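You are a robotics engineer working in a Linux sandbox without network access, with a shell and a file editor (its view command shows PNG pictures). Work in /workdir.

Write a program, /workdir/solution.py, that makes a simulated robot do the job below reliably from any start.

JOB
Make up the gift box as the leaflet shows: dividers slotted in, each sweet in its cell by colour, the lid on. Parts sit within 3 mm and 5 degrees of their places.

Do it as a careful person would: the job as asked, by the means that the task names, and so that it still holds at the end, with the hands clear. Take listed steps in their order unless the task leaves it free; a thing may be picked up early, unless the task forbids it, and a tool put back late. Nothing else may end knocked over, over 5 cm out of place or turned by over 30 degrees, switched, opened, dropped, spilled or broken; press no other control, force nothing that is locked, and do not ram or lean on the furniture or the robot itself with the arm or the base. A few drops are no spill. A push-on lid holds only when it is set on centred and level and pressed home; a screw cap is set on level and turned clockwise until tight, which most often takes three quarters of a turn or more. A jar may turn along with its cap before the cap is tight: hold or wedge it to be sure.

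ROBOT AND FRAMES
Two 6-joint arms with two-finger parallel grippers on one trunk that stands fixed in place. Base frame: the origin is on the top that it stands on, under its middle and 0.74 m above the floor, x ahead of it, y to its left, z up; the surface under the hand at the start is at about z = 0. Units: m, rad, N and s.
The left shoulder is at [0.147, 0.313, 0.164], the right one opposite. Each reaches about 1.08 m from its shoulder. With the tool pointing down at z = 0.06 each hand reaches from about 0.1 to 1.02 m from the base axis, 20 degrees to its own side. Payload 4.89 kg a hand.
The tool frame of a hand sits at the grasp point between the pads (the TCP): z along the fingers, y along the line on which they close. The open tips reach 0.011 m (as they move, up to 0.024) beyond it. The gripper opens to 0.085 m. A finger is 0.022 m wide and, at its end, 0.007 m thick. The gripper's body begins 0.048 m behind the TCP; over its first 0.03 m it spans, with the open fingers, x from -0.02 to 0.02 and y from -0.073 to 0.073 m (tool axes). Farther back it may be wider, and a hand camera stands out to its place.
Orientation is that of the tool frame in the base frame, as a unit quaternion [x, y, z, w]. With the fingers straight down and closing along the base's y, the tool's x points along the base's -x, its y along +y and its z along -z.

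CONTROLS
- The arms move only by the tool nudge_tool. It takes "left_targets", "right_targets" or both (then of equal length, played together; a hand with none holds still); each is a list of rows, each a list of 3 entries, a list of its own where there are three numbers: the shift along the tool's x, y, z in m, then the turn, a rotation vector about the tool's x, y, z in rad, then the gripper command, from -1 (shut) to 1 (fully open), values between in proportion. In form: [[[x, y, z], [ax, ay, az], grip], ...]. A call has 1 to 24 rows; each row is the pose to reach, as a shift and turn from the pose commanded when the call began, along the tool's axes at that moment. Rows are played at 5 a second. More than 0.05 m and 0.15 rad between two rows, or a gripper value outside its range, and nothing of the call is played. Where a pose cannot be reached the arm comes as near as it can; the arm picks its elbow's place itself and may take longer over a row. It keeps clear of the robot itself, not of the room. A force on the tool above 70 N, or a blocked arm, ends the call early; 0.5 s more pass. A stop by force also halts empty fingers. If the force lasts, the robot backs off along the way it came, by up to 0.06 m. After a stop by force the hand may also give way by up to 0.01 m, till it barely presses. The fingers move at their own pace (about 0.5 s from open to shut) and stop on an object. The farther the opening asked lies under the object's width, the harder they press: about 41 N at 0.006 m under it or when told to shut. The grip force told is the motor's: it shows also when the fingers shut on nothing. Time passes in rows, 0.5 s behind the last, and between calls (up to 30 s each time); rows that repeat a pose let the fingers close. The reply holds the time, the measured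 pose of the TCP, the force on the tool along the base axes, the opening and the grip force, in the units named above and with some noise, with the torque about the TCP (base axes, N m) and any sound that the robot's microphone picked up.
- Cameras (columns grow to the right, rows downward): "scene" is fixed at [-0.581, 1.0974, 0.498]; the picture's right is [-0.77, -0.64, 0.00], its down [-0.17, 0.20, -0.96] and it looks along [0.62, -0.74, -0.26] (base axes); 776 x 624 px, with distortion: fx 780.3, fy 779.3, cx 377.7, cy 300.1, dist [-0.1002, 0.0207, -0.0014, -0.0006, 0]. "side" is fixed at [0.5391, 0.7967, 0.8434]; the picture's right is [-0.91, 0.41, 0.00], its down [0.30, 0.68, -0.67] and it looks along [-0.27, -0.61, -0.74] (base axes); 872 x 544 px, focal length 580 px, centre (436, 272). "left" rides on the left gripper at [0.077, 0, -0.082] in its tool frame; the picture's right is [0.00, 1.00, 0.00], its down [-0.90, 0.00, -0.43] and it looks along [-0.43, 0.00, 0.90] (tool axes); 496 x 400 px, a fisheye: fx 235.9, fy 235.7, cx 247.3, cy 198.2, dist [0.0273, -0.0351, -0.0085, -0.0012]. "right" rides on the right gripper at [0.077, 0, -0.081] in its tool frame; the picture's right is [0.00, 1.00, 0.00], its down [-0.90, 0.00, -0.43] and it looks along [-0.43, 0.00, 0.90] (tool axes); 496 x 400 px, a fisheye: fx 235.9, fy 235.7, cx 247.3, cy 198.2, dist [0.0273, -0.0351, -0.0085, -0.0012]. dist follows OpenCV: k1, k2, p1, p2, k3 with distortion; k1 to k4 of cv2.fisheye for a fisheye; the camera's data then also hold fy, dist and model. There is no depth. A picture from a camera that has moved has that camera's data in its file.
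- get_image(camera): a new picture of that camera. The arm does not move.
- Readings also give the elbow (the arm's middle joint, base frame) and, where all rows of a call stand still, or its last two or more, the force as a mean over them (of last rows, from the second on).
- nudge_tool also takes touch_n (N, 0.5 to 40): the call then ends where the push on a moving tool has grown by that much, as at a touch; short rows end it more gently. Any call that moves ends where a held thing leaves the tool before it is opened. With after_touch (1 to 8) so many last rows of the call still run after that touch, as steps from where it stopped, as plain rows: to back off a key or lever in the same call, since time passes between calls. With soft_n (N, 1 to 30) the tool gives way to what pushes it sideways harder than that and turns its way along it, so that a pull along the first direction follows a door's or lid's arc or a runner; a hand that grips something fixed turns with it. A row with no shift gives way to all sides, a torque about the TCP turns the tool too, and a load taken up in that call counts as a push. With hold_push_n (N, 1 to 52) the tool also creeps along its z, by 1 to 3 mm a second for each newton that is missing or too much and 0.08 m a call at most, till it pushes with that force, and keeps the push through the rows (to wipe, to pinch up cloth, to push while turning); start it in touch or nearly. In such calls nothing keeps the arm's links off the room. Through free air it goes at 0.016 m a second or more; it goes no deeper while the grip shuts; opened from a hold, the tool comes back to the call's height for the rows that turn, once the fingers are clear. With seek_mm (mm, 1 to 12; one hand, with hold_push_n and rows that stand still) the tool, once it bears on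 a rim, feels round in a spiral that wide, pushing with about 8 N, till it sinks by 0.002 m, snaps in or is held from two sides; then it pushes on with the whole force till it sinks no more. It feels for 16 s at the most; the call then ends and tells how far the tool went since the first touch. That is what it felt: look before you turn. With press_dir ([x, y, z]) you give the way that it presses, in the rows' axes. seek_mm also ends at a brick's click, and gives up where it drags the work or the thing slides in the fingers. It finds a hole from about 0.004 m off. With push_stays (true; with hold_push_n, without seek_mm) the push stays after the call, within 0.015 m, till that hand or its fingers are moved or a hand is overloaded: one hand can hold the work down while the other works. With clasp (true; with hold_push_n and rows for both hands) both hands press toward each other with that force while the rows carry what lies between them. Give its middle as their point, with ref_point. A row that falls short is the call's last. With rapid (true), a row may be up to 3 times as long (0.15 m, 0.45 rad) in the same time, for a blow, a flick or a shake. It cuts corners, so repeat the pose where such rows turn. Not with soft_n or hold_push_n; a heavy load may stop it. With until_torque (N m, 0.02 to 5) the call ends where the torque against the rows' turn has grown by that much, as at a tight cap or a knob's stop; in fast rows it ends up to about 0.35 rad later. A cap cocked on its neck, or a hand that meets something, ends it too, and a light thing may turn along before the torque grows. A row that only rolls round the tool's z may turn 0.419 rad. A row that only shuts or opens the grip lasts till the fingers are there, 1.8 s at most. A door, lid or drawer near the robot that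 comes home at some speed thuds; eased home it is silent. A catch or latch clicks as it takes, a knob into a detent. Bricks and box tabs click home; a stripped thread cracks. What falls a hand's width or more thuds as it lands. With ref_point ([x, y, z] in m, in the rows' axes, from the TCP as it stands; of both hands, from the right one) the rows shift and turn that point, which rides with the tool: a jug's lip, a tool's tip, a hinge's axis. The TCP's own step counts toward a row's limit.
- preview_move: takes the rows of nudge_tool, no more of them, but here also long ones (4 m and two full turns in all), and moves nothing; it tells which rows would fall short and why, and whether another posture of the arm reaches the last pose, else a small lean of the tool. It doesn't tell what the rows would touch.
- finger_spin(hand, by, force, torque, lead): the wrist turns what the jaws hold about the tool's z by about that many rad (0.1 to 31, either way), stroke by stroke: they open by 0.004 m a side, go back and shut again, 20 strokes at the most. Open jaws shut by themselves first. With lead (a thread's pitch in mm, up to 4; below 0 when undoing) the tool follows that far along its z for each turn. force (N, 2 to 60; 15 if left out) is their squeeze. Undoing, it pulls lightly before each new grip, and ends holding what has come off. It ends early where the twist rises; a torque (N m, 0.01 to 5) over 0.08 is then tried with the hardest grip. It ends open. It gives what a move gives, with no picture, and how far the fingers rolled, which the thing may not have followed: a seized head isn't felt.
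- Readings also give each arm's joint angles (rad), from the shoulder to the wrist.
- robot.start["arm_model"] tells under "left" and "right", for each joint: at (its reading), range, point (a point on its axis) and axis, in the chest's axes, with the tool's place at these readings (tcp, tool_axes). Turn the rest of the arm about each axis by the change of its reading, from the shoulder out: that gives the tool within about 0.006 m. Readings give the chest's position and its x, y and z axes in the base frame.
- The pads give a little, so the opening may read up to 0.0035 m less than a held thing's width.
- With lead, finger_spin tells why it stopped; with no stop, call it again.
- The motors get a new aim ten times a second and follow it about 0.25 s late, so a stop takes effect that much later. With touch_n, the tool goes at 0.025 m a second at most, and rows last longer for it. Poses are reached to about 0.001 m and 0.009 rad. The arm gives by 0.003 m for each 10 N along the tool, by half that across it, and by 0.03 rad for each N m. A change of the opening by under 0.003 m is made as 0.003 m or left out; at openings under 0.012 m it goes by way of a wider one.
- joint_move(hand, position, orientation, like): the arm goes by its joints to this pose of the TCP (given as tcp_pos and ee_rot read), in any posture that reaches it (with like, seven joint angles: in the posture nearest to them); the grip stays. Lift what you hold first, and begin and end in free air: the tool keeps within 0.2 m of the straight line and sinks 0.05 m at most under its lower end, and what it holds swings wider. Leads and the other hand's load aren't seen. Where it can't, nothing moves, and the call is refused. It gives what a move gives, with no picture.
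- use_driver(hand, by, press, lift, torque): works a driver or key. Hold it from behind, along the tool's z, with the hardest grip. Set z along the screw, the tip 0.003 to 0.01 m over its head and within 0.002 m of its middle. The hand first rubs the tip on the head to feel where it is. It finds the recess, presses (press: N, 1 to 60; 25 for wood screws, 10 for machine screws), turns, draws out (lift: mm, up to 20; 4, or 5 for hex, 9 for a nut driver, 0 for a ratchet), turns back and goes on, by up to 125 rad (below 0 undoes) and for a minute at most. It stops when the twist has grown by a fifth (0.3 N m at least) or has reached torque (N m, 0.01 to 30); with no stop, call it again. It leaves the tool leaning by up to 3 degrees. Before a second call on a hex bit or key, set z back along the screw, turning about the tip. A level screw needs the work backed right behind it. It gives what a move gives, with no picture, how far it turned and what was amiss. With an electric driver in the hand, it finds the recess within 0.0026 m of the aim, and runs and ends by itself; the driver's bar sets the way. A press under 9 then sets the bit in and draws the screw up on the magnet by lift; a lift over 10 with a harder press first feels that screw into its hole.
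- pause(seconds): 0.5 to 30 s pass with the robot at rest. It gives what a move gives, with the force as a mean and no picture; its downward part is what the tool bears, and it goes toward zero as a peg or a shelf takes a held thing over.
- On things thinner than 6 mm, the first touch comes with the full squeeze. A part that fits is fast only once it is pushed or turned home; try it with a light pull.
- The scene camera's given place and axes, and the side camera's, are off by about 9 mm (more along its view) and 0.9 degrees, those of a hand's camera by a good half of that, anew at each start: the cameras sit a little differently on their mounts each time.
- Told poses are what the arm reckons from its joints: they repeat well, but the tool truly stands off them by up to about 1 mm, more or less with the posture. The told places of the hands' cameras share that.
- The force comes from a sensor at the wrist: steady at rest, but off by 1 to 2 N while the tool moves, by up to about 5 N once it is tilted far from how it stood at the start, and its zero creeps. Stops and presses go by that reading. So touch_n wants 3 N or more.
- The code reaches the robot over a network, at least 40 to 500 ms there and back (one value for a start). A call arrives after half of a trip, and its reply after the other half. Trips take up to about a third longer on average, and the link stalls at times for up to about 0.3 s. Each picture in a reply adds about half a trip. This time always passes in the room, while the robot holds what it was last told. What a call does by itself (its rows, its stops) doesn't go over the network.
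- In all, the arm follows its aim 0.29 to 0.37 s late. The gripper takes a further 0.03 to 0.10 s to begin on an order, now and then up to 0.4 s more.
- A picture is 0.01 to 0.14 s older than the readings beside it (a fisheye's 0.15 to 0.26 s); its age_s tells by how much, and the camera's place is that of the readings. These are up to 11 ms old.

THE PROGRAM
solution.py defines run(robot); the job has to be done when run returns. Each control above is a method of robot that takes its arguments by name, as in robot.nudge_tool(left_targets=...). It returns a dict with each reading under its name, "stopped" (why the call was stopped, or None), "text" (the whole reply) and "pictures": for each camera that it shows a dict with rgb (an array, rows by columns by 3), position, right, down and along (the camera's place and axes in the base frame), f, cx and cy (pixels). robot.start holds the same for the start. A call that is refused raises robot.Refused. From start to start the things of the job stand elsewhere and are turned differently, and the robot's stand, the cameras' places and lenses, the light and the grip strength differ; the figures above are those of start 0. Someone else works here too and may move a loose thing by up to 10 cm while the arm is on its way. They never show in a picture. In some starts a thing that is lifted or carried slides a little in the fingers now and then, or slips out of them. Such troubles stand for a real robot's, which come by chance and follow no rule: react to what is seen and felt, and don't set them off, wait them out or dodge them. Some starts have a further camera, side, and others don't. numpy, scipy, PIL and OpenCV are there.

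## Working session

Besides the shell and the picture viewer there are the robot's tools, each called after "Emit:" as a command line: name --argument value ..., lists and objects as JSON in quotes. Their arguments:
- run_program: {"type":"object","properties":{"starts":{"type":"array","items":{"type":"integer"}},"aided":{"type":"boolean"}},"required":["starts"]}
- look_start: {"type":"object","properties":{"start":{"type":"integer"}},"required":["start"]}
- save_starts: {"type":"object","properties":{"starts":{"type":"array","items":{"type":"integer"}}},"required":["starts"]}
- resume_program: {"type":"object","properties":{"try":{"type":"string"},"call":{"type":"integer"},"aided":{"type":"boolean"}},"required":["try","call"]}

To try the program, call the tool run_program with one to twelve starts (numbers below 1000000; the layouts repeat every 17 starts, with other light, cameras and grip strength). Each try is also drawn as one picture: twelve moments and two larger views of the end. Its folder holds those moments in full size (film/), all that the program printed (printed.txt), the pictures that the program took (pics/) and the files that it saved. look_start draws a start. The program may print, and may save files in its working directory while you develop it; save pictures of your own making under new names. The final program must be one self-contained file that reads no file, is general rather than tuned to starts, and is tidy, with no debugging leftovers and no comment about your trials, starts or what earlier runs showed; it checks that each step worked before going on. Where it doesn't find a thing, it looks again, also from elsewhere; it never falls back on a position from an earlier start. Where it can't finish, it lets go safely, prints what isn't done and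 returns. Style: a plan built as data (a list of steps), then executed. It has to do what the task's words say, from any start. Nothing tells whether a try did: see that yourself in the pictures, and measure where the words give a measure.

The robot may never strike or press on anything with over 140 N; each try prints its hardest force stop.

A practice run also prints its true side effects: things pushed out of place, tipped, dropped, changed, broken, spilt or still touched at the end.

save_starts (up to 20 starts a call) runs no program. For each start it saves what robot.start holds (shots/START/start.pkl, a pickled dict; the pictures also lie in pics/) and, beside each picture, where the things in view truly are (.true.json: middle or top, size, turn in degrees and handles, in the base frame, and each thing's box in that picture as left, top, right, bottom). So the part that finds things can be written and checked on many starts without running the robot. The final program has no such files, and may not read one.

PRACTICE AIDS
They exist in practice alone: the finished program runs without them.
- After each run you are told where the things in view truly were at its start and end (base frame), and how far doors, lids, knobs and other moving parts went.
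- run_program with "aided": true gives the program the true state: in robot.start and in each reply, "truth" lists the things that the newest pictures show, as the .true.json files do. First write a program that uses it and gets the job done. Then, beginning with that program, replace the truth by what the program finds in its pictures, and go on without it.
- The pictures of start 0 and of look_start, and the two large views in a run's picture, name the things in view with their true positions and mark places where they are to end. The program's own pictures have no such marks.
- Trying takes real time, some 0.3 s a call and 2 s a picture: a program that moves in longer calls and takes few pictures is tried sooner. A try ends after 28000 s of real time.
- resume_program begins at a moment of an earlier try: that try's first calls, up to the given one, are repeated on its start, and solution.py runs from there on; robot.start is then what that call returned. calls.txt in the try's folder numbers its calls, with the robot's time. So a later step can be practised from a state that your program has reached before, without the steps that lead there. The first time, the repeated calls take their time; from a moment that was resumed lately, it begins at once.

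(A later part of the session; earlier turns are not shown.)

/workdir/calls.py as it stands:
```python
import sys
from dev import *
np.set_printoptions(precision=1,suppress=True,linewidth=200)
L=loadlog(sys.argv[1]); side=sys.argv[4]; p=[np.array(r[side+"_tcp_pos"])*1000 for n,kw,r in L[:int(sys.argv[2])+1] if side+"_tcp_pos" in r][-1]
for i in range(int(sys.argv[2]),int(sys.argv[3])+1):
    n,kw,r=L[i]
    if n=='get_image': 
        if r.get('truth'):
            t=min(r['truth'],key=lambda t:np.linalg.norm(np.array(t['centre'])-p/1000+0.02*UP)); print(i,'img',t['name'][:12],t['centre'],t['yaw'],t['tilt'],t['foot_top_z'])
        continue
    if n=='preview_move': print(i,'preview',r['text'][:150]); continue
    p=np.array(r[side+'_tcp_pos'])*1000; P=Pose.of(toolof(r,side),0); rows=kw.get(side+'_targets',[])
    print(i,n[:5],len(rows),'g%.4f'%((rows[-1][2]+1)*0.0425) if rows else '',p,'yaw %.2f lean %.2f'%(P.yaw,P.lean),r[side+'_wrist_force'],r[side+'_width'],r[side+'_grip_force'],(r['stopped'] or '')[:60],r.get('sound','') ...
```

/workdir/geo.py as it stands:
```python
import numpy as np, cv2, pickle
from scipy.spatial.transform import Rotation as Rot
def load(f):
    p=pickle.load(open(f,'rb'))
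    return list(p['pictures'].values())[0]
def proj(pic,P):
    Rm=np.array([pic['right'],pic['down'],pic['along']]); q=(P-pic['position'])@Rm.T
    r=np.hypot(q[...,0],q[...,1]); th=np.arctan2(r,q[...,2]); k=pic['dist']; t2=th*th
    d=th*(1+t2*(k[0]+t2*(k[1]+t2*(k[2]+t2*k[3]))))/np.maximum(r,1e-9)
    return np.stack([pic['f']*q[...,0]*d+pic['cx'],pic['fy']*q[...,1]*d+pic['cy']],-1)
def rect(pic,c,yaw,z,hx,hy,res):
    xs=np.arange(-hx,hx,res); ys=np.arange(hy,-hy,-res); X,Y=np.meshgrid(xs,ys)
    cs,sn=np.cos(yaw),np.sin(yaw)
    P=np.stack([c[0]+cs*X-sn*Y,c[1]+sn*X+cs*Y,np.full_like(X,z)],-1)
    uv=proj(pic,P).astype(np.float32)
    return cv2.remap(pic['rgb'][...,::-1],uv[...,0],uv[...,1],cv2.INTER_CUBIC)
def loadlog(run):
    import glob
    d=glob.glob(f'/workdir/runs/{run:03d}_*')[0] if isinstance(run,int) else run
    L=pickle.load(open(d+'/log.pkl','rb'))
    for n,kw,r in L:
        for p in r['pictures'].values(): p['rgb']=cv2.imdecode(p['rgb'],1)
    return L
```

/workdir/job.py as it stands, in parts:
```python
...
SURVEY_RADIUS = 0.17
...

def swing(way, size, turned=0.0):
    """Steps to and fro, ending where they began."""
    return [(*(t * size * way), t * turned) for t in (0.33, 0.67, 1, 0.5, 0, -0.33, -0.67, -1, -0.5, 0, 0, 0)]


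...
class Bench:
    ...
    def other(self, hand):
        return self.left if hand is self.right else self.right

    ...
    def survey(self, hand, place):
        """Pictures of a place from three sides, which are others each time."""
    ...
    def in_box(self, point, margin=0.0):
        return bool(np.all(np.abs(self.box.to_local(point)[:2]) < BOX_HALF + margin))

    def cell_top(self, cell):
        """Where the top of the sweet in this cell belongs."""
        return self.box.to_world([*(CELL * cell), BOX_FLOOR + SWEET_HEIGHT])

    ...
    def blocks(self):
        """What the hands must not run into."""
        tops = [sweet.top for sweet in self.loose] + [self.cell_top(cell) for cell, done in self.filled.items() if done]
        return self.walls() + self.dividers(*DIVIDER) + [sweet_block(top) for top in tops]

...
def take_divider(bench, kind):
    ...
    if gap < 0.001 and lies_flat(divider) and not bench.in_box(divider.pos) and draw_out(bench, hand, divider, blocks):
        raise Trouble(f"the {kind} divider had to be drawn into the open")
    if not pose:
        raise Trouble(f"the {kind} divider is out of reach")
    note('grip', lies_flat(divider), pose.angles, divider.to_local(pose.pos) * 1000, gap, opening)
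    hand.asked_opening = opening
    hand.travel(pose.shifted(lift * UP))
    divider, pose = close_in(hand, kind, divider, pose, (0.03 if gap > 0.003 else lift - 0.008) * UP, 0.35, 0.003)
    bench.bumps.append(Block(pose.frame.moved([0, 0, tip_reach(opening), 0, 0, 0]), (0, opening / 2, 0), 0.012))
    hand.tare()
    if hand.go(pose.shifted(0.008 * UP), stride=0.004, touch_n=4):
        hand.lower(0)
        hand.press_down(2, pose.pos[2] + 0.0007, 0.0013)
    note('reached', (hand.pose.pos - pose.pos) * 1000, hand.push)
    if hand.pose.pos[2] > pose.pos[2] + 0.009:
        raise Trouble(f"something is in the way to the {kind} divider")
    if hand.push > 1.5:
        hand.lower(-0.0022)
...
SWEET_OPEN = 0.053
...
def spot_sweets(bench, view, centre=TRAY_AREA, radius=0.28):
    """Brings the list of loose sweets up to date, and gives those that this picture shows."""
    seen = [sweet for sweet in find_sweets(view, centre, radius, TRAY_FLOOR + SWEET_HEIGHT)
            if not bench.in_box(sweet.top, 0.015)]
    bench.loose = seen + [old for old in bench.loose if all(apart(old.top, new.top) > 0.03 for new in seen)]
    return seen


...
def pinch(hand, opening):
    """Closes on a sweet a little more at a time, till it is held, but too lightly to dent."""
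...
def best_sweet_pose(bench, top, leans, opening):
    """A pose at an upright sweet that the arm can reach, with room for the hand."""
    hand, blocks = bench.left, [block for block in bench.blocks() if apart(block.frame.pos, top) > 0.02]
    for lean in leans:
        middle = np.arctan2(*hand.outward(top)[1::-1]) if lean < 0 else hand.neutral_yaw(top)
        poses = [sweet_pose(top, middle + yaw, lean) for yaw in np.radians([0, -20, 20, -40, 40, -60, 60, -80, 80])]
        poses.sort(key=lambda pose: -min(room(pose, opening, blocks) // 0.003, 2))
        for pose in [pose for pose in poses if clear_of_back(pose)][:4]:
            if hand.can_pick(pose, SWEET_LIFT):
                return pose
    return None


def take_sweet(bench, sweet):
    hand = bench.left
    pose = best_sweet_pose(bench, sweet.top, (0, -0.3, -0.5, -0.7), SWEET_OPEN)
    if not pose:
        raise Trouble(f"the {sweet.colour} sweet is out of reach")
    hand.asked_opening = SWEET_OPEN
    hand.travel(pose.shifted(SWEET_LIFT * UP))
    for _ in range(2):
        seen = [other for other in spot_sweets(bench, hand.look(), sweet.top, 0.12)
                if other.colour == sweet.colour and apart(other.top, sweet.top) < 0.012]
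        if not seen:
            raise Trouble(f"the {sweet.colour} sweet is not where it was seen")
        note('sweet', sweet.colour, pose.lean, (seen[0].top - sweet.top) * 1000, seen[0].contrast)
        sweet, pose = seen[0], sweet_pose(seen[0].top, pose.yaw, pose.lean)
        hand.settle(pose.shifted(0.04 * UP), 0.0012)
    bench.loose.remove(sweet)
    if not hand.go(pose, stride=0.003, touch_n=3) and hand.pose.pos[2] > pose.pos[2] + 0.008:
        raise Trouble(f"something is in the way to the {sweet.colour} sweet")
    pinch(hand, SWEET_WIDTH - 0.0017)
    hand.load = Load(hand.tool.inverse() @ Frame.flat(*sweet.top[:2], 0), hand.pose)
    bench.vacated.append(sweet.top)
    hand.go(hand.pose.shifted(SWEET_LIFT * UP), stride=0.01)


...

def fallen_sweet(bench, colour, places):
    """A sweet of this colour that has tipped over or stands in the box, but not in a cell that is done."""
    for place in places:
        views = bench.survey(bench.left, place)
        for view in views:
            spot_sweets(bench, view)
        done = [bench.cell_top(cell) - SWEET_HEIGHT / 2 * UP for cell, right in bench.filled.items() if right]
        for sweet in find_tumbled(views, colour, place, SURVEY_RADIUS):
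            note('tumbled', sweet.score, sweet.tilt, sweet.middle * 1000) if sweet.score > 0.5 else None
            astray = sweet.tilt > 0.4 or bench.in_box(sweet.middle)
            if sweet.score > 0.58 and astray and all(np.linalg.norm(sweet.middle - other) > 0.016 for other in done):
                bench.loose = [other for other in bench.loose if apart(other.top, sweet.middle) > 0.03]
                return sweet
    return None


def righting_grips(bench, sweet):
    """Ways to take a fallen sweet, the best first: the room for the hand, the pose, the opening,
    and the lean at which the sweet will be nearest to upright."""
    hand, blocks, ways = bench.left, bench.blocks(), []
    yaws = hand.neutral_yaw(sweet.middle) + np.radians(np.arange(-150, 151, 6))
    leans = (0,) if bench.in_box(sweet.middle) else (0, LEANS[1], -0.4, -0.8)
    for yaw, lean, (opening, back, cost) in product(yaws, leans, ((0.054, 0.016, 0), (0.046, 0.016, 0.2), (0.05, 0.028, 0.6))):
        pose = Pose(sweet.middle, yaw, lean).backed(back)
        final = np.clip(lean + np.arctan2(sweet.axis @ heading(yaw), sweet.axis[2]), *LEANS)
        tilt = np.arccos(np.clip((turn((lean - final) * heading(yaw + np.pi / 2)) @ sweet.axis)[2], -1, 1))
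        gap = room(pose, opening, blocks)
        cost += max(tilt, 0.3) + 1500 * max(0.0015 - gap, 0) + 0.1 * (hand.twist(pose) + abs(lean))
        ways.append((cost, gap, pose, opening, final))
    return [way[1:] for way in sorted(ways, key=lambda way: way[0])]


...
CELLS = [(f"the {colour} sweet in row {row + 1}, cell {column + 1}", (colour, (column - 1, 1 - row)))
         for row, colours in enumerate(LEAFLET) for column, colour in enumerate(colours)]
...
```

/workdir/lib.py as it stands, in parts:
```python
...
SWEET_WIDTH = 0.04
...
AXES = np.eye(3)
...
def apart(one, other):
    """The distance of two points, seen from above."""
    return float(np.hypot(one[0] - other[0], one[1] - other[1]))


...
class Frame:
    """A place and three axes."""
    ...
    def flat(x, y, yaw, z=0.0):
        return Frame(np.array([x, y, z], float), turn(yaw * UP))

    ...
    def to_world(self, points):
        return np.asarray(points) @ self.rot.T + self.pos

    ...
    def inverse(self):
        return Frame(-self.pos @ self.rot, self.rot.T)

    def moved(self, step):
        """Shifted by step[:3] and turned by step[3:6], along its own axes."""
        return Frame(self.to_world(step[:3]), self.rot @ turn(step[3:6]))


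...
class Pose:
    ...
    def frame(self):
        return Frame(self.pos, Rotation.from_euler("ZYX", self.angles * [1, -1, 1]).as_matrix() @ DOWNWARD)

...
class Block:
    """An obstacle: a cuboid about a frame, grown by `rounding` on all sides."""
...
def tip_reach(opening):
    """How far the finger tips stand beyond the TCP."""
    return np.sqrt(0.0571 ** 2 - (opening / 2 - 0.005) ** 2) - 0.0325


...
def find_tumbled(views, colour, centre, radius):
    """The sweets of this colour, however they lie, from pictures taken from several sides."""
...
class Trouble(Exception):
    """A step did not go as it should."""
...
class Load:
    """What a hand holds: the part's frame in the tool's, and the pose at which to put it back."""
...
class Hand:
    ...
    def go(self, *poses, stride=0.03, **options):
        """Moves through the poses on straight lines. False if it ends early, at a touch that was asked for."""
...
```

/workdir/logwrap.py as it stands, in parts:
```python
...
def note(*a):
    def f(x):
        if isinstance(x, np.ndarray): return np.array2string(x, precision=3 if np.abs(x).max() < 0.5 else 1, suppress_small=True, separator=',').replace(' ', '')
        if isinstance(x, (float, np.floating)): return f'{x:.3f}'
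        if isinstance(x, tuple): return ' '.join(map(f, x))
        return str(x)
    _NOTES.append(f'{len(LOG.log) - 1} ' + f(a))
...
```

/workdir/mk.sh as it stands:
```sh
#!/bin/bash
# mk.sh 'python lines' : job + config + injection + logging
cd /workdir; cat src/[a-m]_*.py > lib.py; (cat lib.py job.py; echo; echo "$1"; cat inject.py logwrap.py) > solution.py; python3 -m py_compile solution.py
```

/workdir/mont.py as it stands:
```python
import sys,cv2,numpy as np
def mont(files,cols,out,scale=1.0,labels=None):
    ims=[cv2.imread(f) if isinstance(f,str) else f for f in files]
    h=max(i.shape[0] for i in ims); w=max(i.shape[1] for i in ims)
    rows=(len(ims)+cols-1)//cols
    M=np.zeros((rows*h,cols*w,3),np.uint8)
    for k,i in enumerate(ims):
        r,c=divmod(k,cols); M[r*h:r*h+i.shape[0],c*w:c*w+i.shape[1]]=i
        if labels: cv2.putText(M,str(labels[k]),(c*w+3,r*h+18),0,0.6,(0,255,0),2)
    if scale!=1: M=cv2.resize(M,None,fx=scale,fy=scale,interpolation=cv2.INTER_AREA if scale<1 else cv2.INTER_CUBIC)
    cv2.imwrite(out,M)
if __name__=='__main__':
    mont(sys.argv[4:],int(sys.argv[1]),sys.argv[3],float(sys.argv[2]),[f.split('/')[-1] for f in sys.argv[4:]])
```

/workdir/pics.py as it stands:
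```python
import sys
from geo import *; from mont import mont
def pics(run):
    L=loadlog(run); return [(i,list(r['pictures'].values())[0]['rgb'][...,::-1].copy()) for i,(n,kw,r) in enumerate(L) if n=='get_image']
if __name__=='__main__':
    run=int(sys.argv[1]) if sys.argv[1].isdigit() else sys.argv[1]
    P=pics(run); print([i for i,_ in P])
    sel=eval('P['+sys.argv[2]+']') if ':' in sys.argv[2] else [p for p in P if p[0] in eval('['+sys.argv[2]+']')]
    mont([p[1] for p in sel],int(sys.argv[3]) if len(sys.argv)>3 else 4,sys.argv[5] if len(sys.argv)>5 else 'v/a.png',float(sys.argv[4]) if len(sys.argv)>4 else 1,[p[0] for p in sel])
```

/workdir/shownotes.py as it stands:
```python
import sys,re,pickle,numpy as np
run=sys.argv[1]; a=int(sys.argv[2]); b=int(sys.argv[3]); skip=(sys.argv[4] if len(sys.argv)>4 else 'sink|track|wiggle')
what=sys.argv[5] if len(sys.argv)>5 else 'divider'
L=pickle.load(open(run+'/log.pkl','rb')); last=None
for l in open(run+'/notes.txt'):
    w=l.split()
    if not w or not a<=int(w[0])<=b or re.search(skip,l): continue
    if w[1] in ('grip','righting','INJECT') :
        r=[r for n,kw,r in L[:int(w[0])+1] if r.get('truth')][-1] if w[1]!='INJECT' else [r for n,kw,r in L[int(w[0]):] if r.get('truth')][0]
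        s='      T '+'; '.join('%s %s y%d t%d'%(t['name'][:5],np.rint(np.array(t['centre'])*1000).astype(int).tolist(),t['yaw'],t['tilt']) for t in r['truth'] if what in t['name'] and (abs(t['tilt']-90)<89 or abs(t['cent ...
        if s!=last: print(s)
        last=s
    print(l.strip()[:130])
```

```bash
cd /workdir && for s in 0 2 5 7; do echo == $s; python3 shownotes.py runs/025_start$s 0 760 | grep -A1 "tumbled 0.[6-9]\|tumbled 0.5[5-9]\|righting\|drag\|INJECT" | grep -v "^--\|TROUBLE\|pinch\|track" | cut -c1-190; done; python3 pics.py runs/025_start2 "448,451,454,485,488,491,556,558,571" 3 0.8 | tail -1 | cut -c1-50
```

```text
== 0
462 INJECT [320.4,226.,87.9] False
484 tumbled 0.821 0.060 [301.9,331.4,17.8]
484 tumbled 0.698 0.112 [326.5,221.3,15.6]
493 tumbled 0.619 0.127 [324.6,219.2,15.6]
496 sweet purple 0 [-2.9,3.3,0.] 1.084
533 drag True True [0.4,-0.8,-1.2] 2.340 [-1.2,-1.7,-0.]
537 in cell purple 1 1 [0.6,0.6,0.] 1.030
== 2
432 INJECT [320.2,192.8,88.] False
454 tumbled 0.783 2.195 [343.8,181.3,20.]
455 righting 0.003 [1.7,0.3,0.] 0.054 -0.850
459 reached [0.7,-0.2,0.2]
491 tumbled 0.567 0.958 [232.1,306.2,18.9]
491 tumbled 0.526 0.160 [412.,248.5,15.8]
== 5
329 INJECT [429.3,349.4,88.4] False
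344 tumbled 0.816 0.020 [403.6,280.,18.9]
344 tumbled 0.796 0.050 [429.7,349.,18.7]
356 sweet pink 0 [0.317,0.277,0.] 1.224
393 INJECT [361.7,377.3,88.8] False
408 tumbled 0.820 0.085 [360.4,376.1,19.8]
408 tumbled 0.795 0.095 [265.7,335.7,19.4]
420 sweet green 0 [-0.382,0.135,0.] 1.187
581 INJECT [333.3,247.,88.4] False
612 tumbled 0.825 0.031 [360.,-60.5,22.3]
615 sweet white 0 [-0.11,0.061,0.] 1.140
== 7
457 INJECT [368.5,312.7,88.1] False
472 tumbled 0.810 0.082 [369.3,312.2,18.8]
472 tumbled 0.684 0.119 [222.6,304.6,15.6]
484 sweet green 0 [0.9,0.2,0.] 1.139
521 INJECT [299.2,236.1,79.3] False
536 tumbled 0.859 0.041 [299.9,236.3,16.1]
536 tumbled 0.824 0.079 [226.2,231.4,16.1]
545 tumbled 0.734 0.081 [297.9,231.7,20.4]
548 sweet purple 0 [1.2,0.4,0.] 1.068
629 INJECT [373.3,264.5,91.9] False
644 tumbled 0.756 0.105 [360.2,343.,18.]
656 sweet yellow 0 [0.6,0.5,0.] 1.639
[7, 9, 11, 13, 15, 19, 21, 23, 25, 27, 30, 33, 37,
```

View /workdir/v/a.png

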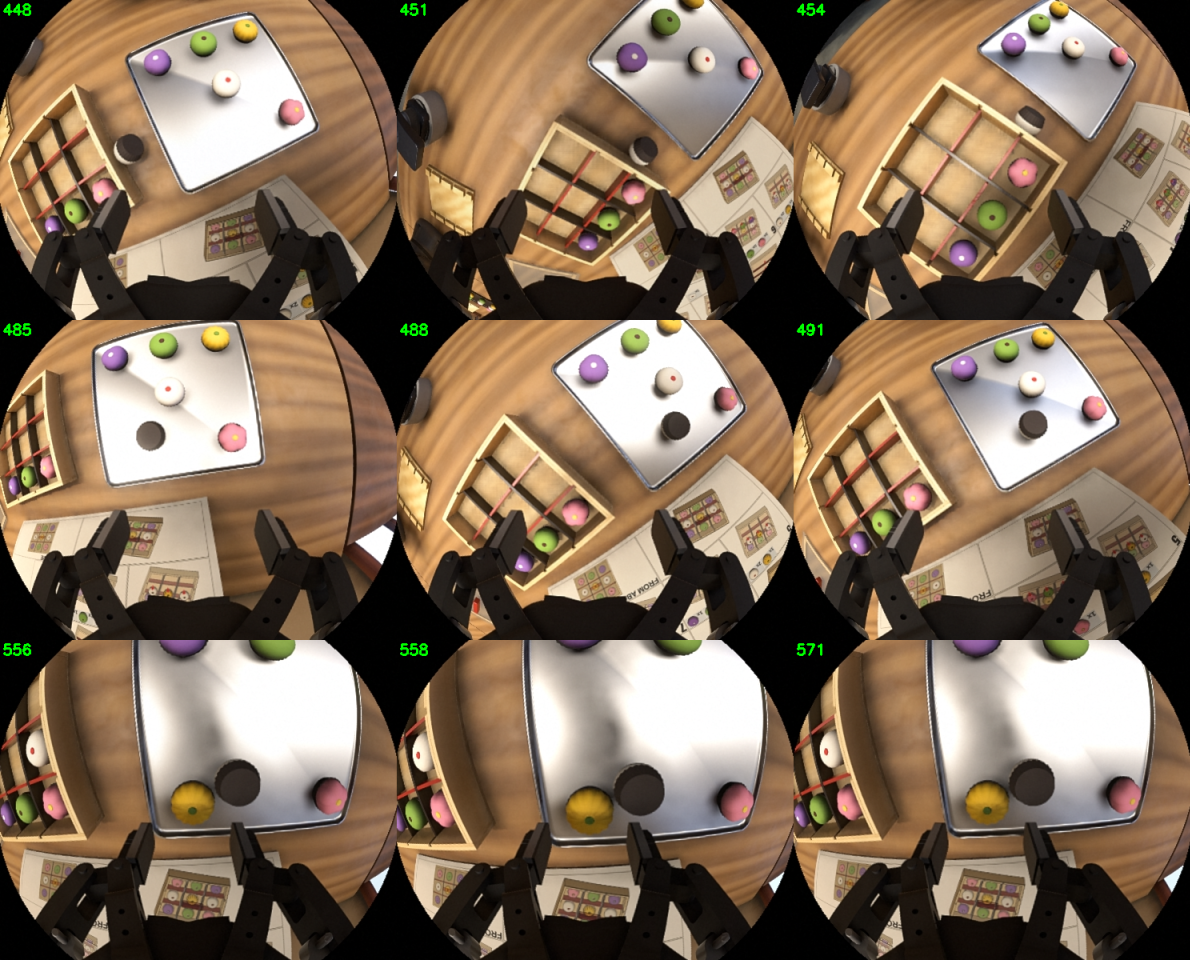

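```bash
cd /workdir && python3 - <<'E'
import glob,re,os
tot=0;sw=0
for d in sorted(glob.glob('runs/0*')):
    if not os.path.exists(d+'/printed.txt'): continue
    L=[l.strip() for l in open(d+'/printed.txt')]
    notes=open(d+'/notes.txt').read() if os.path.exists(d+'/notes.txt') else ''
    ns=len(re.findall(r'\d+ down ',notes)); sw+=ns; tot+=1
    ev=[l[:60] for i,l in enumerate(L) if 'slipped' in l and not (i and L[i-1].startswith('INJECT'))]
    if ev: print(d[5:],ns,ev)
print(tot,sw)
E
python3 - <<'E'
import sys; sys.path.insert(0,'/workdir')
from dev import *
L=loadlog('/workdir/runs/025_start2')
for i in (454,485,556):
    print([(t['centre'],t['tilt'],t['yaw']) for t in L[i][2]['truth'] if 'white' in t['name']])
print([t for t in L[454][2]['truth'] if 'white' in t['name']][0])
E
python3 calls.py runs/025_start2 455 484 left | cut -c1-150
```

```text
018_start0 10 ['slot in the second long divider: it has slipped out of the r']
021_start0 0 ['slot in the second long divider: it has slipped out of the r']
023_start10 0 ['slot in the first long divider: it has slipped out of the ri']
024_start10 0 ['slot in the first long divider: it has slipped out of the ri']
024_start4 0 ['slot in the second short divider: it has slipped out of the ']
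025_start0 10 ['slot in the first long divider: it has slipped out of the ri']
104 574
[([0.318, 0.344, 0.02], 0, 21.0), ([0.343, 0.182, 0.019], 124, -112.0)]
[([0.318, 0.344, 0.02], 0, 21.0), ([0.373, 0.31, 0.02], 180, 100.0)]
[([0.319, 0.116, 0.022], 0, 53.0), ([0.373, 0.31, 0.02], 180, 100.0)]
{'name': 'white mochi sweet', 'centre': [0.318, 0.344, 0.02], 'size': [0.04, 0.04, 0.031], 'yaw': 21.0, 'tilt': 0, 'foot_top_z': [0.004, 0.035]}
455 preview every row is in reach
456 nudge 22 g0.0540 [349.9 144.2 124.7] yaw 0.89 lean 0.15 [0.0, -0.5, 0.8] 0.054 0.0   []
457 nudge 11 g0.0540 [344.6 176.1  84.8] yaw 1.66 lean 0.35 [-0.1, -0.7, 0.8] 0.054 0.0   []
458 nudge 3 g0.0540 [343.7 175.9  70. ] yaw 1.66 lean 0.35 [-0.4, -0.2, 1.6] 0.054 0.1   []
459 nudge 19 g0.0540 [345.  175.6  35.2] yaw 1.66 lean 0.35 [-0.4, 1.5, 2.0] 0.054 0.1   []
460 nudge 3 g0.0400 [344.9 175.6  35.2] yaw 1.66 lean 0.35 [-1.2, -0.4, 0.5] 0.04 0.1   []
461 nudge 3 g0.0450 [344.9 175.6  35.1] yaw 1.66 lean 0.35 [-1.1, -0.5, 0.7] 0.0451 0.0   []
462 nudge 3 g0.0392 [344.9 175.6  35.1] yaw 1.66 lean 0.35 [-1.2, -0.4, 0.6] 0.0392 0.1   []
463 nudge 3 g0.0442 [344.9 175.6  35. ] yaw 1.66 lean 0.35 [-1.2, -0.3, 0.6] 0.044 0.1   []
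464 nudge 3 g0.0383 [344.9 175.6  35.1] yaw 1.66 lean 0.35 [-1.1, -0.2, 0.8] 0.0385 0.8   []
465 nudge 3 g0.0433 [344.9 175.6  35. ] yaw 1.66 lean 0.35 [-1.3, -0.3, 0.5] 0.0437 0.0   []
466 nudge 3 g0.0377 [344.9 175.6  35. ] yaw 1.66 lean 0.35 [-1.1, -0.2, 0.8] 0.0385 2.0   []
467 nudge 9 g0.0377 [344.6 175.7  98. ] yaw 1.66 lean 0.35 [0.0, 0.4, 0.8] 0.0385 2.4   []
468 preview every row is in reach
469 preview every row is in reach
470 nudge 22 g0.0377 [320.4 216.7  94.5] yaw 0.15 lean -0.30 [-0.2, -0.8, 1.5] 0.0385 1.6   []
471 nudge 21 g0.0377 [398.  257.9  91. ] yaw -1.12 lean -0.85 [0.8, -0.8, 1.8] 0.0385 1.2   []
472 nudge 5 g0.0377 [397.8 258.   60.8] yaw -1.12 lean -0.85 [1.6, -0.6, 2.1] 0.0385 1.7   []
473 pause 0  [397.9 258.   60.9] yaw -1.12 lean -0.85 [1.6, -0.5, 2.2] 0.0385 1.8   []
474 nudge 11 g0.0377 [398.  257.9  42.2] yaw -1.12 lean -0.84 [1.3, -1.3, 2.2] 0.0385 2.0   []
475 nudge 3 g0.0377 [398.  257.9  42.2] yaw -1.12 lean -0.84 [1.2, -1.3, 2.1] 0.0385 1.9   []
476 nudge 3 g0.0377 [398.2 257.9  41. ] yaw -1.13 lean -0.85 [1.1, -0.8, 2.1] 0.0385 2.3   []
477 nudge 3 g0.0377 [397.8 258.   39.9] yaw -1.13 lean -0.85 [0.9, -1.5, 1.8] 0.0385 2.1   []
478 nudge 3 g0.0377 [397.9 257.9  38.8] yaw -1.13 lean -0.85 [1.5, -1.2, 2.3] 0.0385 2.3   []
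479 nudge 3 g0.0377 [397.9 258.   37.7] yaw -1.13 lean -0.85 [1.4, -1.1, 2.8] 0.0385 2.0   []
480 nudge 3 g0.0377 [397.9 258.   37.3] yaw -1.13 lean -0.85 [0.9, -0.9, 5.5] 0.0385 3.0   []
481 nudge 3 g0.0425 [398.1 258.2  36.3] yaw -1.13 lean -0.85 [1.5, -1.4, 2.6] 0.0425 0.1   []
482 nudge 8 g0.0425 [397.9 258.1  86.5] yaw -1.13 lean -0.85 [1.5, -0.6, 1.5] 0.0425 0.1   []
483 preview every row is in reach
484 nudge 17 g0.0850 [442.  357.8 169.7] yaw -0.15 lean -0.23 [-0.5, -0.3, 1.1] 0.0851 0.0   []
```

```bash
cd /workdir && python3 - <<'E'
def sub(path, a, b, n=1):
    s=open(path).read(); assert s.count(a)==n, (path, a, s.count(a)); open(path,'w').write(s.replace(a,b))
J='job.py'
sub(J,'''    hand, blocks = bench.left, [block for block in bench.blocks() if apart(block.frame.pos, top) > 0.02]
''','''    hand, blocks = bench.left, [block for block in bench.blocks() if apart(block.frame.pos, top) > 0.02] + bench.bumps
''')
sub(J,'''    if not hand.go(pose, stride=0.003, touch_n=3) and hand.pose.pos[2] > pose.pos[2] + 0.008:
        raise Trouble(f"something is in the way to the {sweet.colour} sweet")
    pinch(hand, SWEET_WIDTH - 0.0017)
    hand.load = Load(hand.tool.inverse() @ Frame.flat(*sweet.top[:2], 0), hand.pose)
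''','''    bench.bumps += finger_blocks(pose, SWEET_OPEN)
    if not hand.go(pose, stride=0.003, touch_n=3) and hand.pose.pos[2] > pose.pos[2] + 0.008:
        raise Trouble(f"something is in the way to the {sweet.colour} sweet")
    pinch(hand, SWEET_WIDTH - 0.0017)
    hand.load, bench.bumps = Load(hand.tool.inverse() @ Frame.flat(*sweet.top[:2], 0), hand.pose), []
''')
sub(J,'''    bench.bumps.append(Block(pose.frame.moved([0, 0, tip_reach(opening), 0, 0, 0]), (0, opening / 2, 0), 0.012))
''','''    bench.bumps += finger_blocks(pose, opening)
''')
sub(J,'''def swing(way''','''def finger_blocks(pose, opening):
    tips = [[0, side * (opening / 2 + 0.004), tip_reach(opening)] for side in (1, -1)]
    return [Block(Frame(tip, AXES), (0, 0, 0), 0.012) for tip in pose.frame.to_world(tips)]


def swing(way''')
s=open(J).read()
a=s.index("def fallen_sweet("); b=s.index("def righting_grips(")
s=s[:a]+'''def fallen_sweet(bench, colour, places):
    """A sweet of this colour that has tipped over or stands in the box, but not in a cell that is done."""
    done = [cell for cell, right in bench.filled.items() if right]
    wanted = sum(each == colour and cell not in done for _, (each, cell) in CELLS)
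    for place in places:
        views = bench.survey(bench.left, place)
        for view in views:
            spot_sweets(bench, view)
        if sum(sweet.colour == colour for sweet in bench.loose) >= wanted:
            return None
        for sweet in find_tumbled(views, colour, place, SURVEY_RADIUS):
            note('tumbled', sweet.score, sweet.tilt, sweet.middle * 1000)
            astray = sweet.tilt > 0.4 or bench.in_box(sweet.middle)
            placed = any(apart(sweet.middle, bench.cell_top(cell)) < 0.012 for cell in done)
            if sweet.score > 0.6 and astray and not placed and apart(sweet.middle, bench.left.base) > 0.13:
                bench.loose = [other for other in bench.loose if apart(other.top, sweet.middle) > 0.03]
                return sweet
    return None


'''+s[b:]
open(J,'w').write(s)
E
./mk.sh 'BUDGET=500; SEED=1; FAULTS={"lid":1.0}; ROWS=(2,26); PLAN=PLAN[:3]+PLAN[-2:]' && echo ok; sed -n '/def _send1/,$p' inject.py | head -3
```

```text
ok
def _send1(self, rows, **options):
    if self.load and _step['left'] and not options:
        if _step['count'] is None: _step['count'] = int(_RND.integers(*ROWS))
```

Emit:
run_program --starts '[0,1,2,3,4,5,6,7]' --aided true

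```text
start 0: the program ran to its end; ended at 217 s after 135 calls; force stops 0; side effects: none; picture: runs/026_start0/film.png
truly, at the start (base frame, m): wooden gift box middle [0.345, 0.048, 0.023], turned 8.0 degrees; long divider middle [0.138, -0.176, 0.02], turned -95.0 degrees; short divider middle [0.206, -0.181, 0.02], turned -95.0 degrees; long divider middle [0.172, -0.178, 0.02], turned -95.0 degrees; short divider middle [0.24, -0.184, 0.02], turned -95.0 degrees; pink mochi sweet middle [0.45, 0.407, 0.02], turned -90.0 degrees; green mochi sweet middle [0.376, 0.48, 0.02], turned -53.0 degrees; purple mochi sweet middle [0.303, 0.332, 0.02], turned -16.0 degrees; white mochi sweet middle [0.376, 0.406, 0.02], turned 21.0 degrees; yellow mochi sweet middle [0.302, 0.48, 0.02], turned 58.0 degrees; white mochi sweet middle [0.451, 0.333, 0.02], turned 95.0 degrees; purple mochi sweet middle [0.377, 0.332, 0.02], turned 132.0 degrees; green mochi sweet middle [0.302, 0.406, 0.02], turned 169.0 degrees; pink mochi sweet middle [0.45, 0.481, 0.02], turned -154.0 degrees; clear lid middle [0.48, -0.245, 0.016], turned 9.0 degrees; gift box leaflet middle [0.625, 0.159, 0.133], turned -89.0 degrees
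truly, at the end (base frame, m): wooden gift box middle [0.307, 0.094, 0.023], turned 9.0 degrees; long divider middle [0.138, -0.176, 0.02], turned -95.0 degrees; short divider middle [0.206, -0.181, 0.02], turned -95.0 degrees; long divider middle [0.172, -0.178, 0.02], turned -95.0 degrees; short divider middle [0.24, -0.184, 0.02], turned -95.0 degrees; pink mochi sweet middle [0.45, 0.407, 0.02], turned -90.0 degrees; green mochi sweet middle [0.376, 0.48, 0.02], turned -53.0 degrees; purple mochi sweet middle [0.303, 0.332, 0.02], turned -16.0 degrees; white mochi sweet middle [0.376, 0.406, 0.02], turned 21.0 degrees; yellow mochi sweet middle [0.302, 0.48, 0.02], turned 58.0 degrees; white mochi sweet middle [0.451, 0.333, 0.02], turned 95.0 degrees; purple mochi sweet middle [0.377, 0.332, 0.02], turned 132.0 degrees; green mochi sweet middle [0.302, 0.406, 0.02], turned 169.0 degrees; pink mochi sweet middle [0.45, 0.481, 0.02], turned -154.0 degrees; clear lid middle [0.307, 0.094, 0.056], turned 9.0 degrees; sweets tray middle [0.376, 0.406, 0.006], turned -90.0 degrees
look at the box with the left hand: the pictures of the box do not agree
INJECT put the lid on [ 0.479 -0.246  0.096]
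put the lid on: it has slipped out of the right hand
The gift box is made up.

start 1: the program ran to its end; ended at 213 s after 127 calls; force stops 0; side effects: none; picture: runs/026_start1/film.png
truly, at the start (base frame, m): wooden gift box middle [0.362, 0.014, 0.023], turned -4.0 degrees; long divider middle [0.156, -0.214, 0.02], turned -127.0 degrees; short divider middle [0.21, -0.254, 0.02], turned -127.0 degrees; long divider middle [0.183, -0.234, 0.02], turned -127.0 degrees; short divider middle [0.238, -0.275, 0.02], turned -127.0 degrees; pink mochi sweet middle [0.36, 0.325, 0.02], turned -89.0 degrees; green mochi sweet middle [0.285, 0.398, 0.02], turned -52.0 degrees; purple mochi sweet middle [0.212, 0.25, 0.02], turned -15.0 degrees; white mochi sweet middle [0.286, 0.324, 0.02], turned 22.0 degrees; yellow mochi sweet middle [0.211, 0.398, 0.02], turned 59.0 degrees; white mochi sweet middle [0.36, 0.251, 0.02], turned 96.0 degrees; purple mochi sweet middle [0.286, 0.25, 0.02], turned 133.0 degrees; green mochi sweet middle [0.212, 0.324, 0.02], turned 170.0 degrees; pink mochi sweet middle [0.359, 0.399, 0.02], turned -153.0 degrees; clear lid middle [0.462, -0.342, 0.016], turned 122.0 degrees; red tape gun middle [0.204, 0.904, 0.029], turned 10.0 degrees
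truly, at the end (base frame, m): wooden gift box middle [0.354, 0.033, 0.023], turned -1.0 degrees; long divider middle [0.156, -0.214, 0.02], turned -127.0 degrees; short divider middle [0.21, -0.254, 0.02], turned -127.0 degrees; long divider middle [0.183, -0.234, 0.02], turned -127.0 degrees; short divider middle [0.237, -0.274, 0.02], turned -127.0 degrees; pink mochi sweet middle [0.36, 0.325, 0.02], turned -89.0 degrees; green mochi sweet middle [0.285, 0.398, 0.02], turned -52.0 degrees; purple mochi sweet middle [0.212, 0.25, 0.02], turned -15.0 degrees; white mochi sweet middle [0.286, 0.324, 0.02], turned 22.0 degrees; yellow mochi sweet middle [0.211, 0.398, 0.02], turned 59.0 degrees; white mochi sweet middle [0.36, 0.251, 0.02], turned 96.0 degrees; purple mochi sweet middle [0.286, 0.25, 0.02], turned 133.0 degrees; green mochi sweet middle [0.212, 0.324, 0.02], turned 170.0 degrees; pink mochi sweet middle [0.359, 0.399, 0.02], turned -153.0 degrees; clear lid middle [0.353, 0.033, 0.056], turned 179.0 degrees; sweets tray middle [0.286, 0.324, 0.006], turned -89.0 degrees
INJECT put the lid on [ 0.32  -0.162  0.096]
put the lid on: it has slipped out of the right hand
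The gift box is made up.

start 2: the program ran to its end; ended at 195 s after 117 calls; force stops 0; side effects: none; picture: runs/026_start2/film.png
truly, at the start (base frame, m): wooden gift box middle [0.325, 0.047, 0.023], turned -84.0 degrees; long divider middle [0.062, -0.184, 0.02], turned -77.0 degrees; short divider middle [0.128, -0.169, 0.02], turned -77.0 degrees; long divider middle [0.095, -0.177, 0.02], turned -77.0 degrees; short divider middle [0.161, -0.162, 0.02], turned -77.0 degrees; pink mochi sweet middle [0.392, 0.344, 0.02], turned -90.0 degrees; green mochi sweet middle [0.319, 0.418, 0.02], turned -53.0 degrees; purple mochi sweet middle [0.244, 0.271, 0.02], turned -16.0 degrees; white mochi sweet middle [0.318, 0.344, 0.02], turned 21.0 degrees; yellow mochi sweet middle [0.245, 0.419, 0.02], turned 58.0 degrees; white mochi sweet middle [0.392, 0.27, 0.02], turned 95.0 degrees; purple mochi sweet middle [0.318, 0.27, 0.02], turned 132.0 degrees; green mochi sweet middle [0.244, 0.345, 0.02], turned 169.0 degrees; pink mochi sweet middle [0.393, 0.418, 0.02], turned -154.0 degrees; clear lid middle [0.429, -0.294, 0.016], turned 115.0 degrees; red tape gun middle [0.154, 0.954, 0.029], turned 10.0 degrees
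truly, at the end (base frame, m): wooden gift box middle [0.324, 0.05, 0.023], turned -83.0 degrees; long divider middle [0.061, -0.184, 0.02], turned -77.0 degrees; short divider middle [0.128, -0.169, 0.02], turned -77.0 degrees; long divider middle [0.095, -0.177, 0.02], turned -77.0 degrees; short divider middle [0.161, -0.162, 0.02], turned -77.0 degrees; pink mochi sweet middle [0.392, 0.344, 0.02], turned -90.0 degrees; green mochi sweet middle [0.319, 0.418, 0.02], turned -53.0 degrees; purple mochi sweet middle [0.244, 0.271, 0.02], turned -16.0 degrees; white mochi sweet middle [0.318, 0.344, 0.02], turned 21.0 degrees; yellow mochi sweet middle [0.245, 0.419, 0.02], turned 58.0 degrees; white mochi sweet middle [0.392, 0.27, 0.02], turned 95.0 degrees; purple mochi sweet middle [0.318, 0.27, 0.02], turned 132.0 degrees; green mochi sweet middle [0.244, 0.345, 0.02], turned 169.0 degrees; pink mochi sweet middle [0.393, 0.418, 0.02], turned -154.0 degrees; clear lid middle [0.324, 0.05, 0.056], turned -83.0 degrees; sweets tray middle [0.318, 0.344, 0.006], turned -90.0 degrees
INJECT put the lid on [ 0.32  -0.123  0.097]
put the lid on: it has slipped out of the right hand
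The gift box is made up.

start 3: the program ran to its end; ended at 263 s after 173 calls; force stops 0; side effects: none; picture: runs/026_start3/film.png
truly, at the start (base frame, m): wooden gift box middle [0.332, -0.114, 0.023], turned -83.0 degrees; long divider middle [0.218, -0.401, 0.02], turned -94.0 degrees; short divider middle [0.286, -0.406, 0.02], turned -94.0 degrees; long divider middle [0.252, -0.403, 0.02], turned -94.0 degrees; short divider middle [0.32, -0.408, 0.02], turned -94.0 degrees; pink mochi sweet middle [0.325, 0.18, 0.02], turned -111.0 degrees; green mochi sweet middle [0.281, 0.276, 0.02], turned -74.0 degrees; purple mochi sweet middle [0.16, 0.163, 0.02], turned -37.0 degrees; white mochi sweet middle [0.255, 0.206, 0.02], turned 0.0 degrees; yellow mochi sweet middle [0.212, 0.302, 0.02], turned 37.0 degrees; white mochi sweet middle [0.299, 0.111, 0.02], turned 74.0 degrees; purple mochi sweet middle [0.229, 0.137, 0.02], turned 111.0 degrees; green mochi sweet middle [0.186, 0.233, 0.02], turned 148.0 degrees; pink mochi sweet middle [0.351, 0.25, 0.02], turned -175.0 degrees; clear lid middle [0.491, -0.45, 0.016], turned 89.0 degrees; gift box leaflet middle [0.592, -0.059, 0.133], turned -85.0 degrees
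truly, at the end (base frame, m): wooden gift box middle [0.335, -0.114, 0.023], turned -83.0 degrees; long divider middle [0.218, -0.401, 0.02], turned -94.0 degrees; short divider middle [0.286, -0.406, 0.02], turned -94.0 degrees; long divider middle [0.252, -0.403, 0.02], turned -94.0 degrees; short divider middle [0.32, -0.408, 0.02], turned -94.0 degrees; pink mochi sweet middle [0.325, 0.18, 0.02], turned -111.0 degrees; green mochi sweet middle [0.281, 0.276, 0.02], turned -74.0 degrees; purple mochi sweet middle [0.16, 0.163, 0.02], turned -37.0 degrees; white mochi sweet middle [0.255, 0.206, 0.02], turned 0.0 degrees; yellow mochi sweet middle [0.212, 0.302, 0.02], turned 37.0 degrees; white mochi sweet middle [0.299, 0.111, 0.02], turned 74.0 degrees; purple mochi sweet middle [0.229, 0.137, 0.02], turned 111.0 degrees; green mochi sweet middle [0.186, 0.233, 0.02], turned 148.0 degrees; pink mochi sweet middle [0.351, 0.25, 0.02], turned -175.0 degrees; clear lid middle [0.335, -0.114, 0.056], turned -83.0 degrees; divider holder middle [0.269, -0.405, 0.009], turned -94.0 degrees
put the lid on: it has slipped out of the right hand
put the lid on: the lid is not where it was seen
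INJECT put the lid on [ 0.43  -0.416  0.096]
put the lid on: it has slipped out of the right hand
The gift box is made up.

start 4: the program ran to its end; ended at 174 s after 110 calls; force stops 0; side effects: none; picture: runs/026_start4/film.png
truly, at the start (base frame, m): wooden gift box middle [0.327, -0.093, 0.023], turned -86.0 degrees; long divider middle [0.193, -0.391, 0.02], turned -105.0 degrees; short divider middle [0.259, -0.409, 0.02], turned -105.0 degrees; long divider middle [0.226, -0.4, 0.02], turned -105.0 degrees; short divider middle [0.292, -0.418, 0.02], turned -105.0 degrees; pink mochi sweet middle [0.364, 0.168, 0.02], turned -104.0 degrees; green mochi sweet middle [0.311, 0.258, 0.02], turned -67.0 degrees; purple mochi sweet middle [0.203, 0.133, 0.02], turned -30.0 degrees; white mochi sweet middle [0.293, 0.187, 0.02], turned 7.0 degrees; yellow mochi sweet middle [0.239, 0.277, 0.02], turned 44.0 degrees; white mochi sweet middle [0.346, 0.097, 0.02], turned 81.0 degrees; purple mochi sweet middle [0.274, 0.115, 0.02], turned 118.0 degrees; green mochi sweet middle [0.221, 0.205, 0.02], turned 155.0 degrees; pink mochi sweet middle [0.383, 0.24, 0.02], turned -168.0 degrees; clear lid middle [0.564, -0.355, 0.016], turned -173.0 degrees; gift box leaflet middle [0.589, 0.03, 0.133], turned -90.0 degrees
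truly, at the end (base frame, m): wooden gift box middle [0.327, -0.092, 0.023], turned -86.0 degrees; long divider middle [0.193, -0.391, 0.02], turned -105.0 degrees; short divider middle [0.259, -0.409, 0.02], turned -105.0 degrees; long divider middle [0.226, -0.4, 0.02], turned -105.0 degrees; short divider middle [0.292, -0.418, 0.02], turned -105.0 degrees; pink mochi sweet middle [0.364, 0.168, 0.02], turned -104.0 degrees; green mochi sweet middle [0.311, 0.258, 0.02], turned -67.0 degrees; purple mochi sweet middle [0.203, 0.133, 0.02], turned -30.0 degrees; white mochi sweet middle [0.293, 0.187, 0.02], turned 7.0 degrees; yellow mochi sweet middle [0.239, 0.277, 0.02], turned 44.0 degrees; white mochi sweet middle [0.346, 0.097, 0.02], turned 81.0 degrees; purple mochi sweet middle [0.274, 0.115, 0.02], turned 118.0 degrees; green mochi sweet middle [0.221, 0.205, 0.02], turned 155.0 degrees; pink mochi sweet middle [0.383, 0.24, 0.02], turned -168.0 degrees; clear lid middle [0.327, -0.092, 0.056], turned -86.0 degrees; divider holder middle [0.242, -0.405, 0.009], turned -105.0 degrees
INJECT put the lid on [ 0.564 -0.355  0.096]
put the lid on: it has slipped out of the right hand
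The gift box is made up.

start 5: the program ran to its end; ended at 228 s after 120 calls; force stops 0; side effects: none; picture: runs/026_start5/film.png
truly, at the start (base frame, m): wooden gift box middle [0.36, 0.01, 0.023], turned -90.0 degrees; long divider middle [0.206, -0.213, 0.02], turned -110.0 degrees; short divider middle [0.27, -0.236, 0.02], turned -110.0 degrees; long divider middle [0.238, -0.224, 0.02], turned -110.0 degrees; short divider middle [0.302, -0.247, 0.02], turned -110.0 degrees; pink mochi sweet middle [0.403, 0.281, 0.02], turned -112.0 degrees; green mochi sweet middle [0.362, 0.377, 0.02], turned -75.0 degrees; purple mochi sweet middle [0.238, 0.266, 0.02], turned -38.0 degrees; white mochi sweet middle [0.334, 0.308, 0.02], turned -1.0 degrees; yellow mochi sweet middle [0.293, 0.404, 0.02], turned 36.0 degrees; white mochi sweet middle [0.376, 0.212, 0.02], turned 73.0 degrees; purple mochi sweet middle [0.307, 0.239, 0.02], turned 110.0 degrees; green mochi sweet middle [0.266, 0.335, 0.02], turned 147.0 degrees; pink mochi sweet middle [0.43, 0.35, 0.02], turned -176.0 degrees; clear lid middle [0.499, -0.303, 0.016], turned -110.0 degrees; gift box leaflet middle [0.611, 0.079, 0.133], turned -88.0 degrees
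truly, at the end (base frame, m): wooden gift box middle [0.36, 0.01, 0.023], turned -90.0 degrees; long divider middle [0.206, -0.213, 0.02], turned -110.0 degrees; short divider middle [0.27, -0.236, 0.02], turned -110.0 degrees; long divider middle [0.238, -0.224, 0.02], turned -110.0 degrees; short divider middle [0.302, -0.247, 0.02], turned -110.0 degrees; pink mochi sweet middle [0.403, 0.281, 0.02], turned -112.0 degrees; green mochi sweet middle [0.362, 0.377, 0.02], turned -75.0 degrees; purple mochi sweet middle [0.238, 0.266, 0.02], turned -38.0 degrees; white mochi sweet middle [0.334, 0.308, 0.02], turned -1.0 degrees; yellow mochi sweet middle [0.293, 0.404, 0.02], turned 36.0 degrees; white mochi sweet middle [0.376, 0.212, 0.02], turned 73.0 degrees; purple mochi sweet middle [0.307, 0.239, 0.02], turned 110.0 degrees; green mochi sweet middle [0.266, 0.335, 0.02], turned 147.0 degrees; pink mochi sweet middle [0.43, 0.35, 0.02], turned -176.0 degrees; clear lid middle [0.36, 0.01, 0.056], turned -90.0 degrees; sweets tray middle [0.334, 0.308, 0.006], turned -112.0 degrees
INJECT put the lid on [ 0.5   -0.303  0.088]
put the lid on: it has slipped out of the right hand
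The gift box is made up.

start 6: the program ran to its end; ended at 181 s after 111 calls; force stops 0; side effects: none; picture: runs/026_start6/film.png
truly, at the start (base frame, m): wooden gift box middle [0.293, 0.046, 0.023], turned 90.0 degrees; long divider middle [0.169, -0.218, 0.02], turned -126.0 degrees; short divider middle [0.224, -0.258, 0.02], turned -126.0 degrees; long divider middle [0.197, -0.238, 0.02], turned -126.0 degrees; short divider middle [0.251, -0.279, 0.02], turned -126.0 degrees; pink mochi sweet middle [0.396, 0.32, 0.02], turned -90.0 degrees; green mochi sweet middle [0.322, 0.394, 0.02], turned -53.0 degrees; purple mochi sweet middle [0.249, 0.245, 0.02], turned -16.0 degrees; white mochi sweet middle [0.322, 0.32, 0.02], turned 21.0 degrees; yellow mochi sweet middle [0.248, 0.393, 0.02], turned 58.0 degrees; white mochi sweet middle [0.397, 0.246, 0.02], turned 95.0 degrees; purple mochi sweet middle [0.323, 0.246, 0.02], turned 132.0 degrees; green mochi sweet middle [0.248, 0.319, 0.02], turned 169.0 degrees; pink mochi sweet middle [0.396, 0.394, 0.02], turned -154.0 degrees; clear lid middle [0.479, -0.328, 0.016], turned 67.0 degrees; gift box leaflet middle [0.569, 0.105, 0.133], turned -88.0 degrees
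truly, at the end (base frame, m): wooden gift box middle [0.293, 0.046, 0.023], turned 90.0 degrees; long divider middle [0.169, -0.218, 0.02], turned -126.0 degrees; short divider middle [0.224, -0.258, 0.02], turned -126.0 degrees; long divider middle [0.196, -0.238, 0.02], turned -126.0 degrees; short divider middle [0.25, -0.277, 0.02], turned -126.0 degrees; pink mochi sweet middle [0.396, 0.32, 0.02], turned -90.0 degrees; green mochi sweet middle [0.322, 0.394, 0.02], turned -53.0 degrees; purple mochi sweet middle [0.249, 0.245, 0.02], turned -16.0 degrees; white mochi sweet middle [0.322, 0.32, 0.02], turned 21.0 degrees; yellow mochi sweet middle [0.248, 0.393, 0.02], turned 58.0 degrees; white mochi sweet middle [0.397, 0.246, 0.02], turned 95.0 degrees; purple mochi sweet middle [0.323, 0.246, 0.02], turned 132.0 degrees; green mochi sweet middle [0.248, 0.319, 0.02], turned 169.0 degrees; pink mochi sweet middle [0.396, 0.394, 0.02], turned -154.0 degrees; clear lid middle [0.293, 0.045, 0.056], turned 90.0 degrees; sweets tray middle [0.322, 0.32, 0.006], turned -90.0 degrees
INJECT put the lid on [ 0.341 -0.24   0.096]
put the lid on: it has slipped out of the right hand
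The gift box is made up.

start 7: the program ran to its end; ended at 203 s after 115 calls; force stops 0; side effects: none; picture: runs/026_start7/film.png
truly, at the start (base frame, m): wooden gift box middle [0.294, 0.021, 0.023], turned 33.0 degrees; long divider middle [0.181, -0.329, 0.02], turned -61.0 degrees; short divider middle [0.241, -0.296, 0.02], turned -61.0 degrees; long divider middle [0.211, -0.312, 0.02], turned -61.0 degrees; short divider middle [0.27, -0.279, 0.02], turned -61.0 degrees; pink mochi sweet middle [0.371, 0.313, 0.02], turned -87.0 degrees; green mochi sweet middle [0.293, 0.384, 0.02], turned -50.0 degrees; purple mochi sweet middle [0.226, 0.233, 0.02], turned -13.0 degrees; white mochi sweet middle [0.297, 0.31, 0.02], turned 24.0 degrees; yellow mochi sweet middle [0.219, 0.38, 0.02], turned 61.0 degrees; white mochi sweet middle [0.374, 0.239, 0.02], turned 98.0 degrees; purple mochi sweet middle [0.3, 0.236, 0.02], turned 135.0 degrees; green mochi sweet middle [0.223, 0.307, 0.02], turned 172.0 degrees; pink mochi sweet middle [0.367, 0.387, 0.02], turned -151.0 degrees; clear lid middle [0.501, -0.306, 0.016], turned -96.0 degrees; gift box leaflet middle [0.595, 0.12, 0.133], turned -88.0 degrees
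truly, at the end (base frame, m): wooden gift box middle [0.294, 0.021, 0.023], turned 33.0 degrees; long divider middle [0.181, -0.329, 0.02], turned -61.0 degrees; short divider middle [0.241, -0.296, 0.02], turned -61.0 degrees; long divider middle [0.211, -0.312, 0.02], turned -61.0 degrees; short divider middle [0.27, -0.279, 0.02], turned -61.0 degrees; pink mochi sweet middle [0.371, 0.313, 0.02], turned -87.0 degrees; green mochi sweet middle [0.293, 0.384, 0.02], turned -50.0 degrees; purple mochi sweet middle [0.226, 0.233, 0.02], turned -13.0 degrees; white mochi sweet middle [0.297, 0.31, 0.02], turned 24.0 degrees; yellow mochi sweet middle [0.219, 0.38, 0.02], turned 61.0 degrees; white mochi sweet middle [0.374, 0.239, 0.02], turned 98.0 degrees; purple mochi sweet middle [0.3, 0.236, 0.02], turned 135.0 degrees; green mochi sweet middle [0.223, 0.307, 0.02], turned 172.0 degrees; pink mochi sweet middle [0.367, 0.387, 0.02], turned -151.0 degrees; clear lid middle [0.293, 0.02, 0.056], turned -147.0 degrees; sweets tray middle [0.297, 0.31, 0.006], turned -87.0 degrees
INJECT put the lid on [ 0.426 -0.306  0.096]
put the lid on: it has slipped out of the right hand
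The gift box is made up.
```

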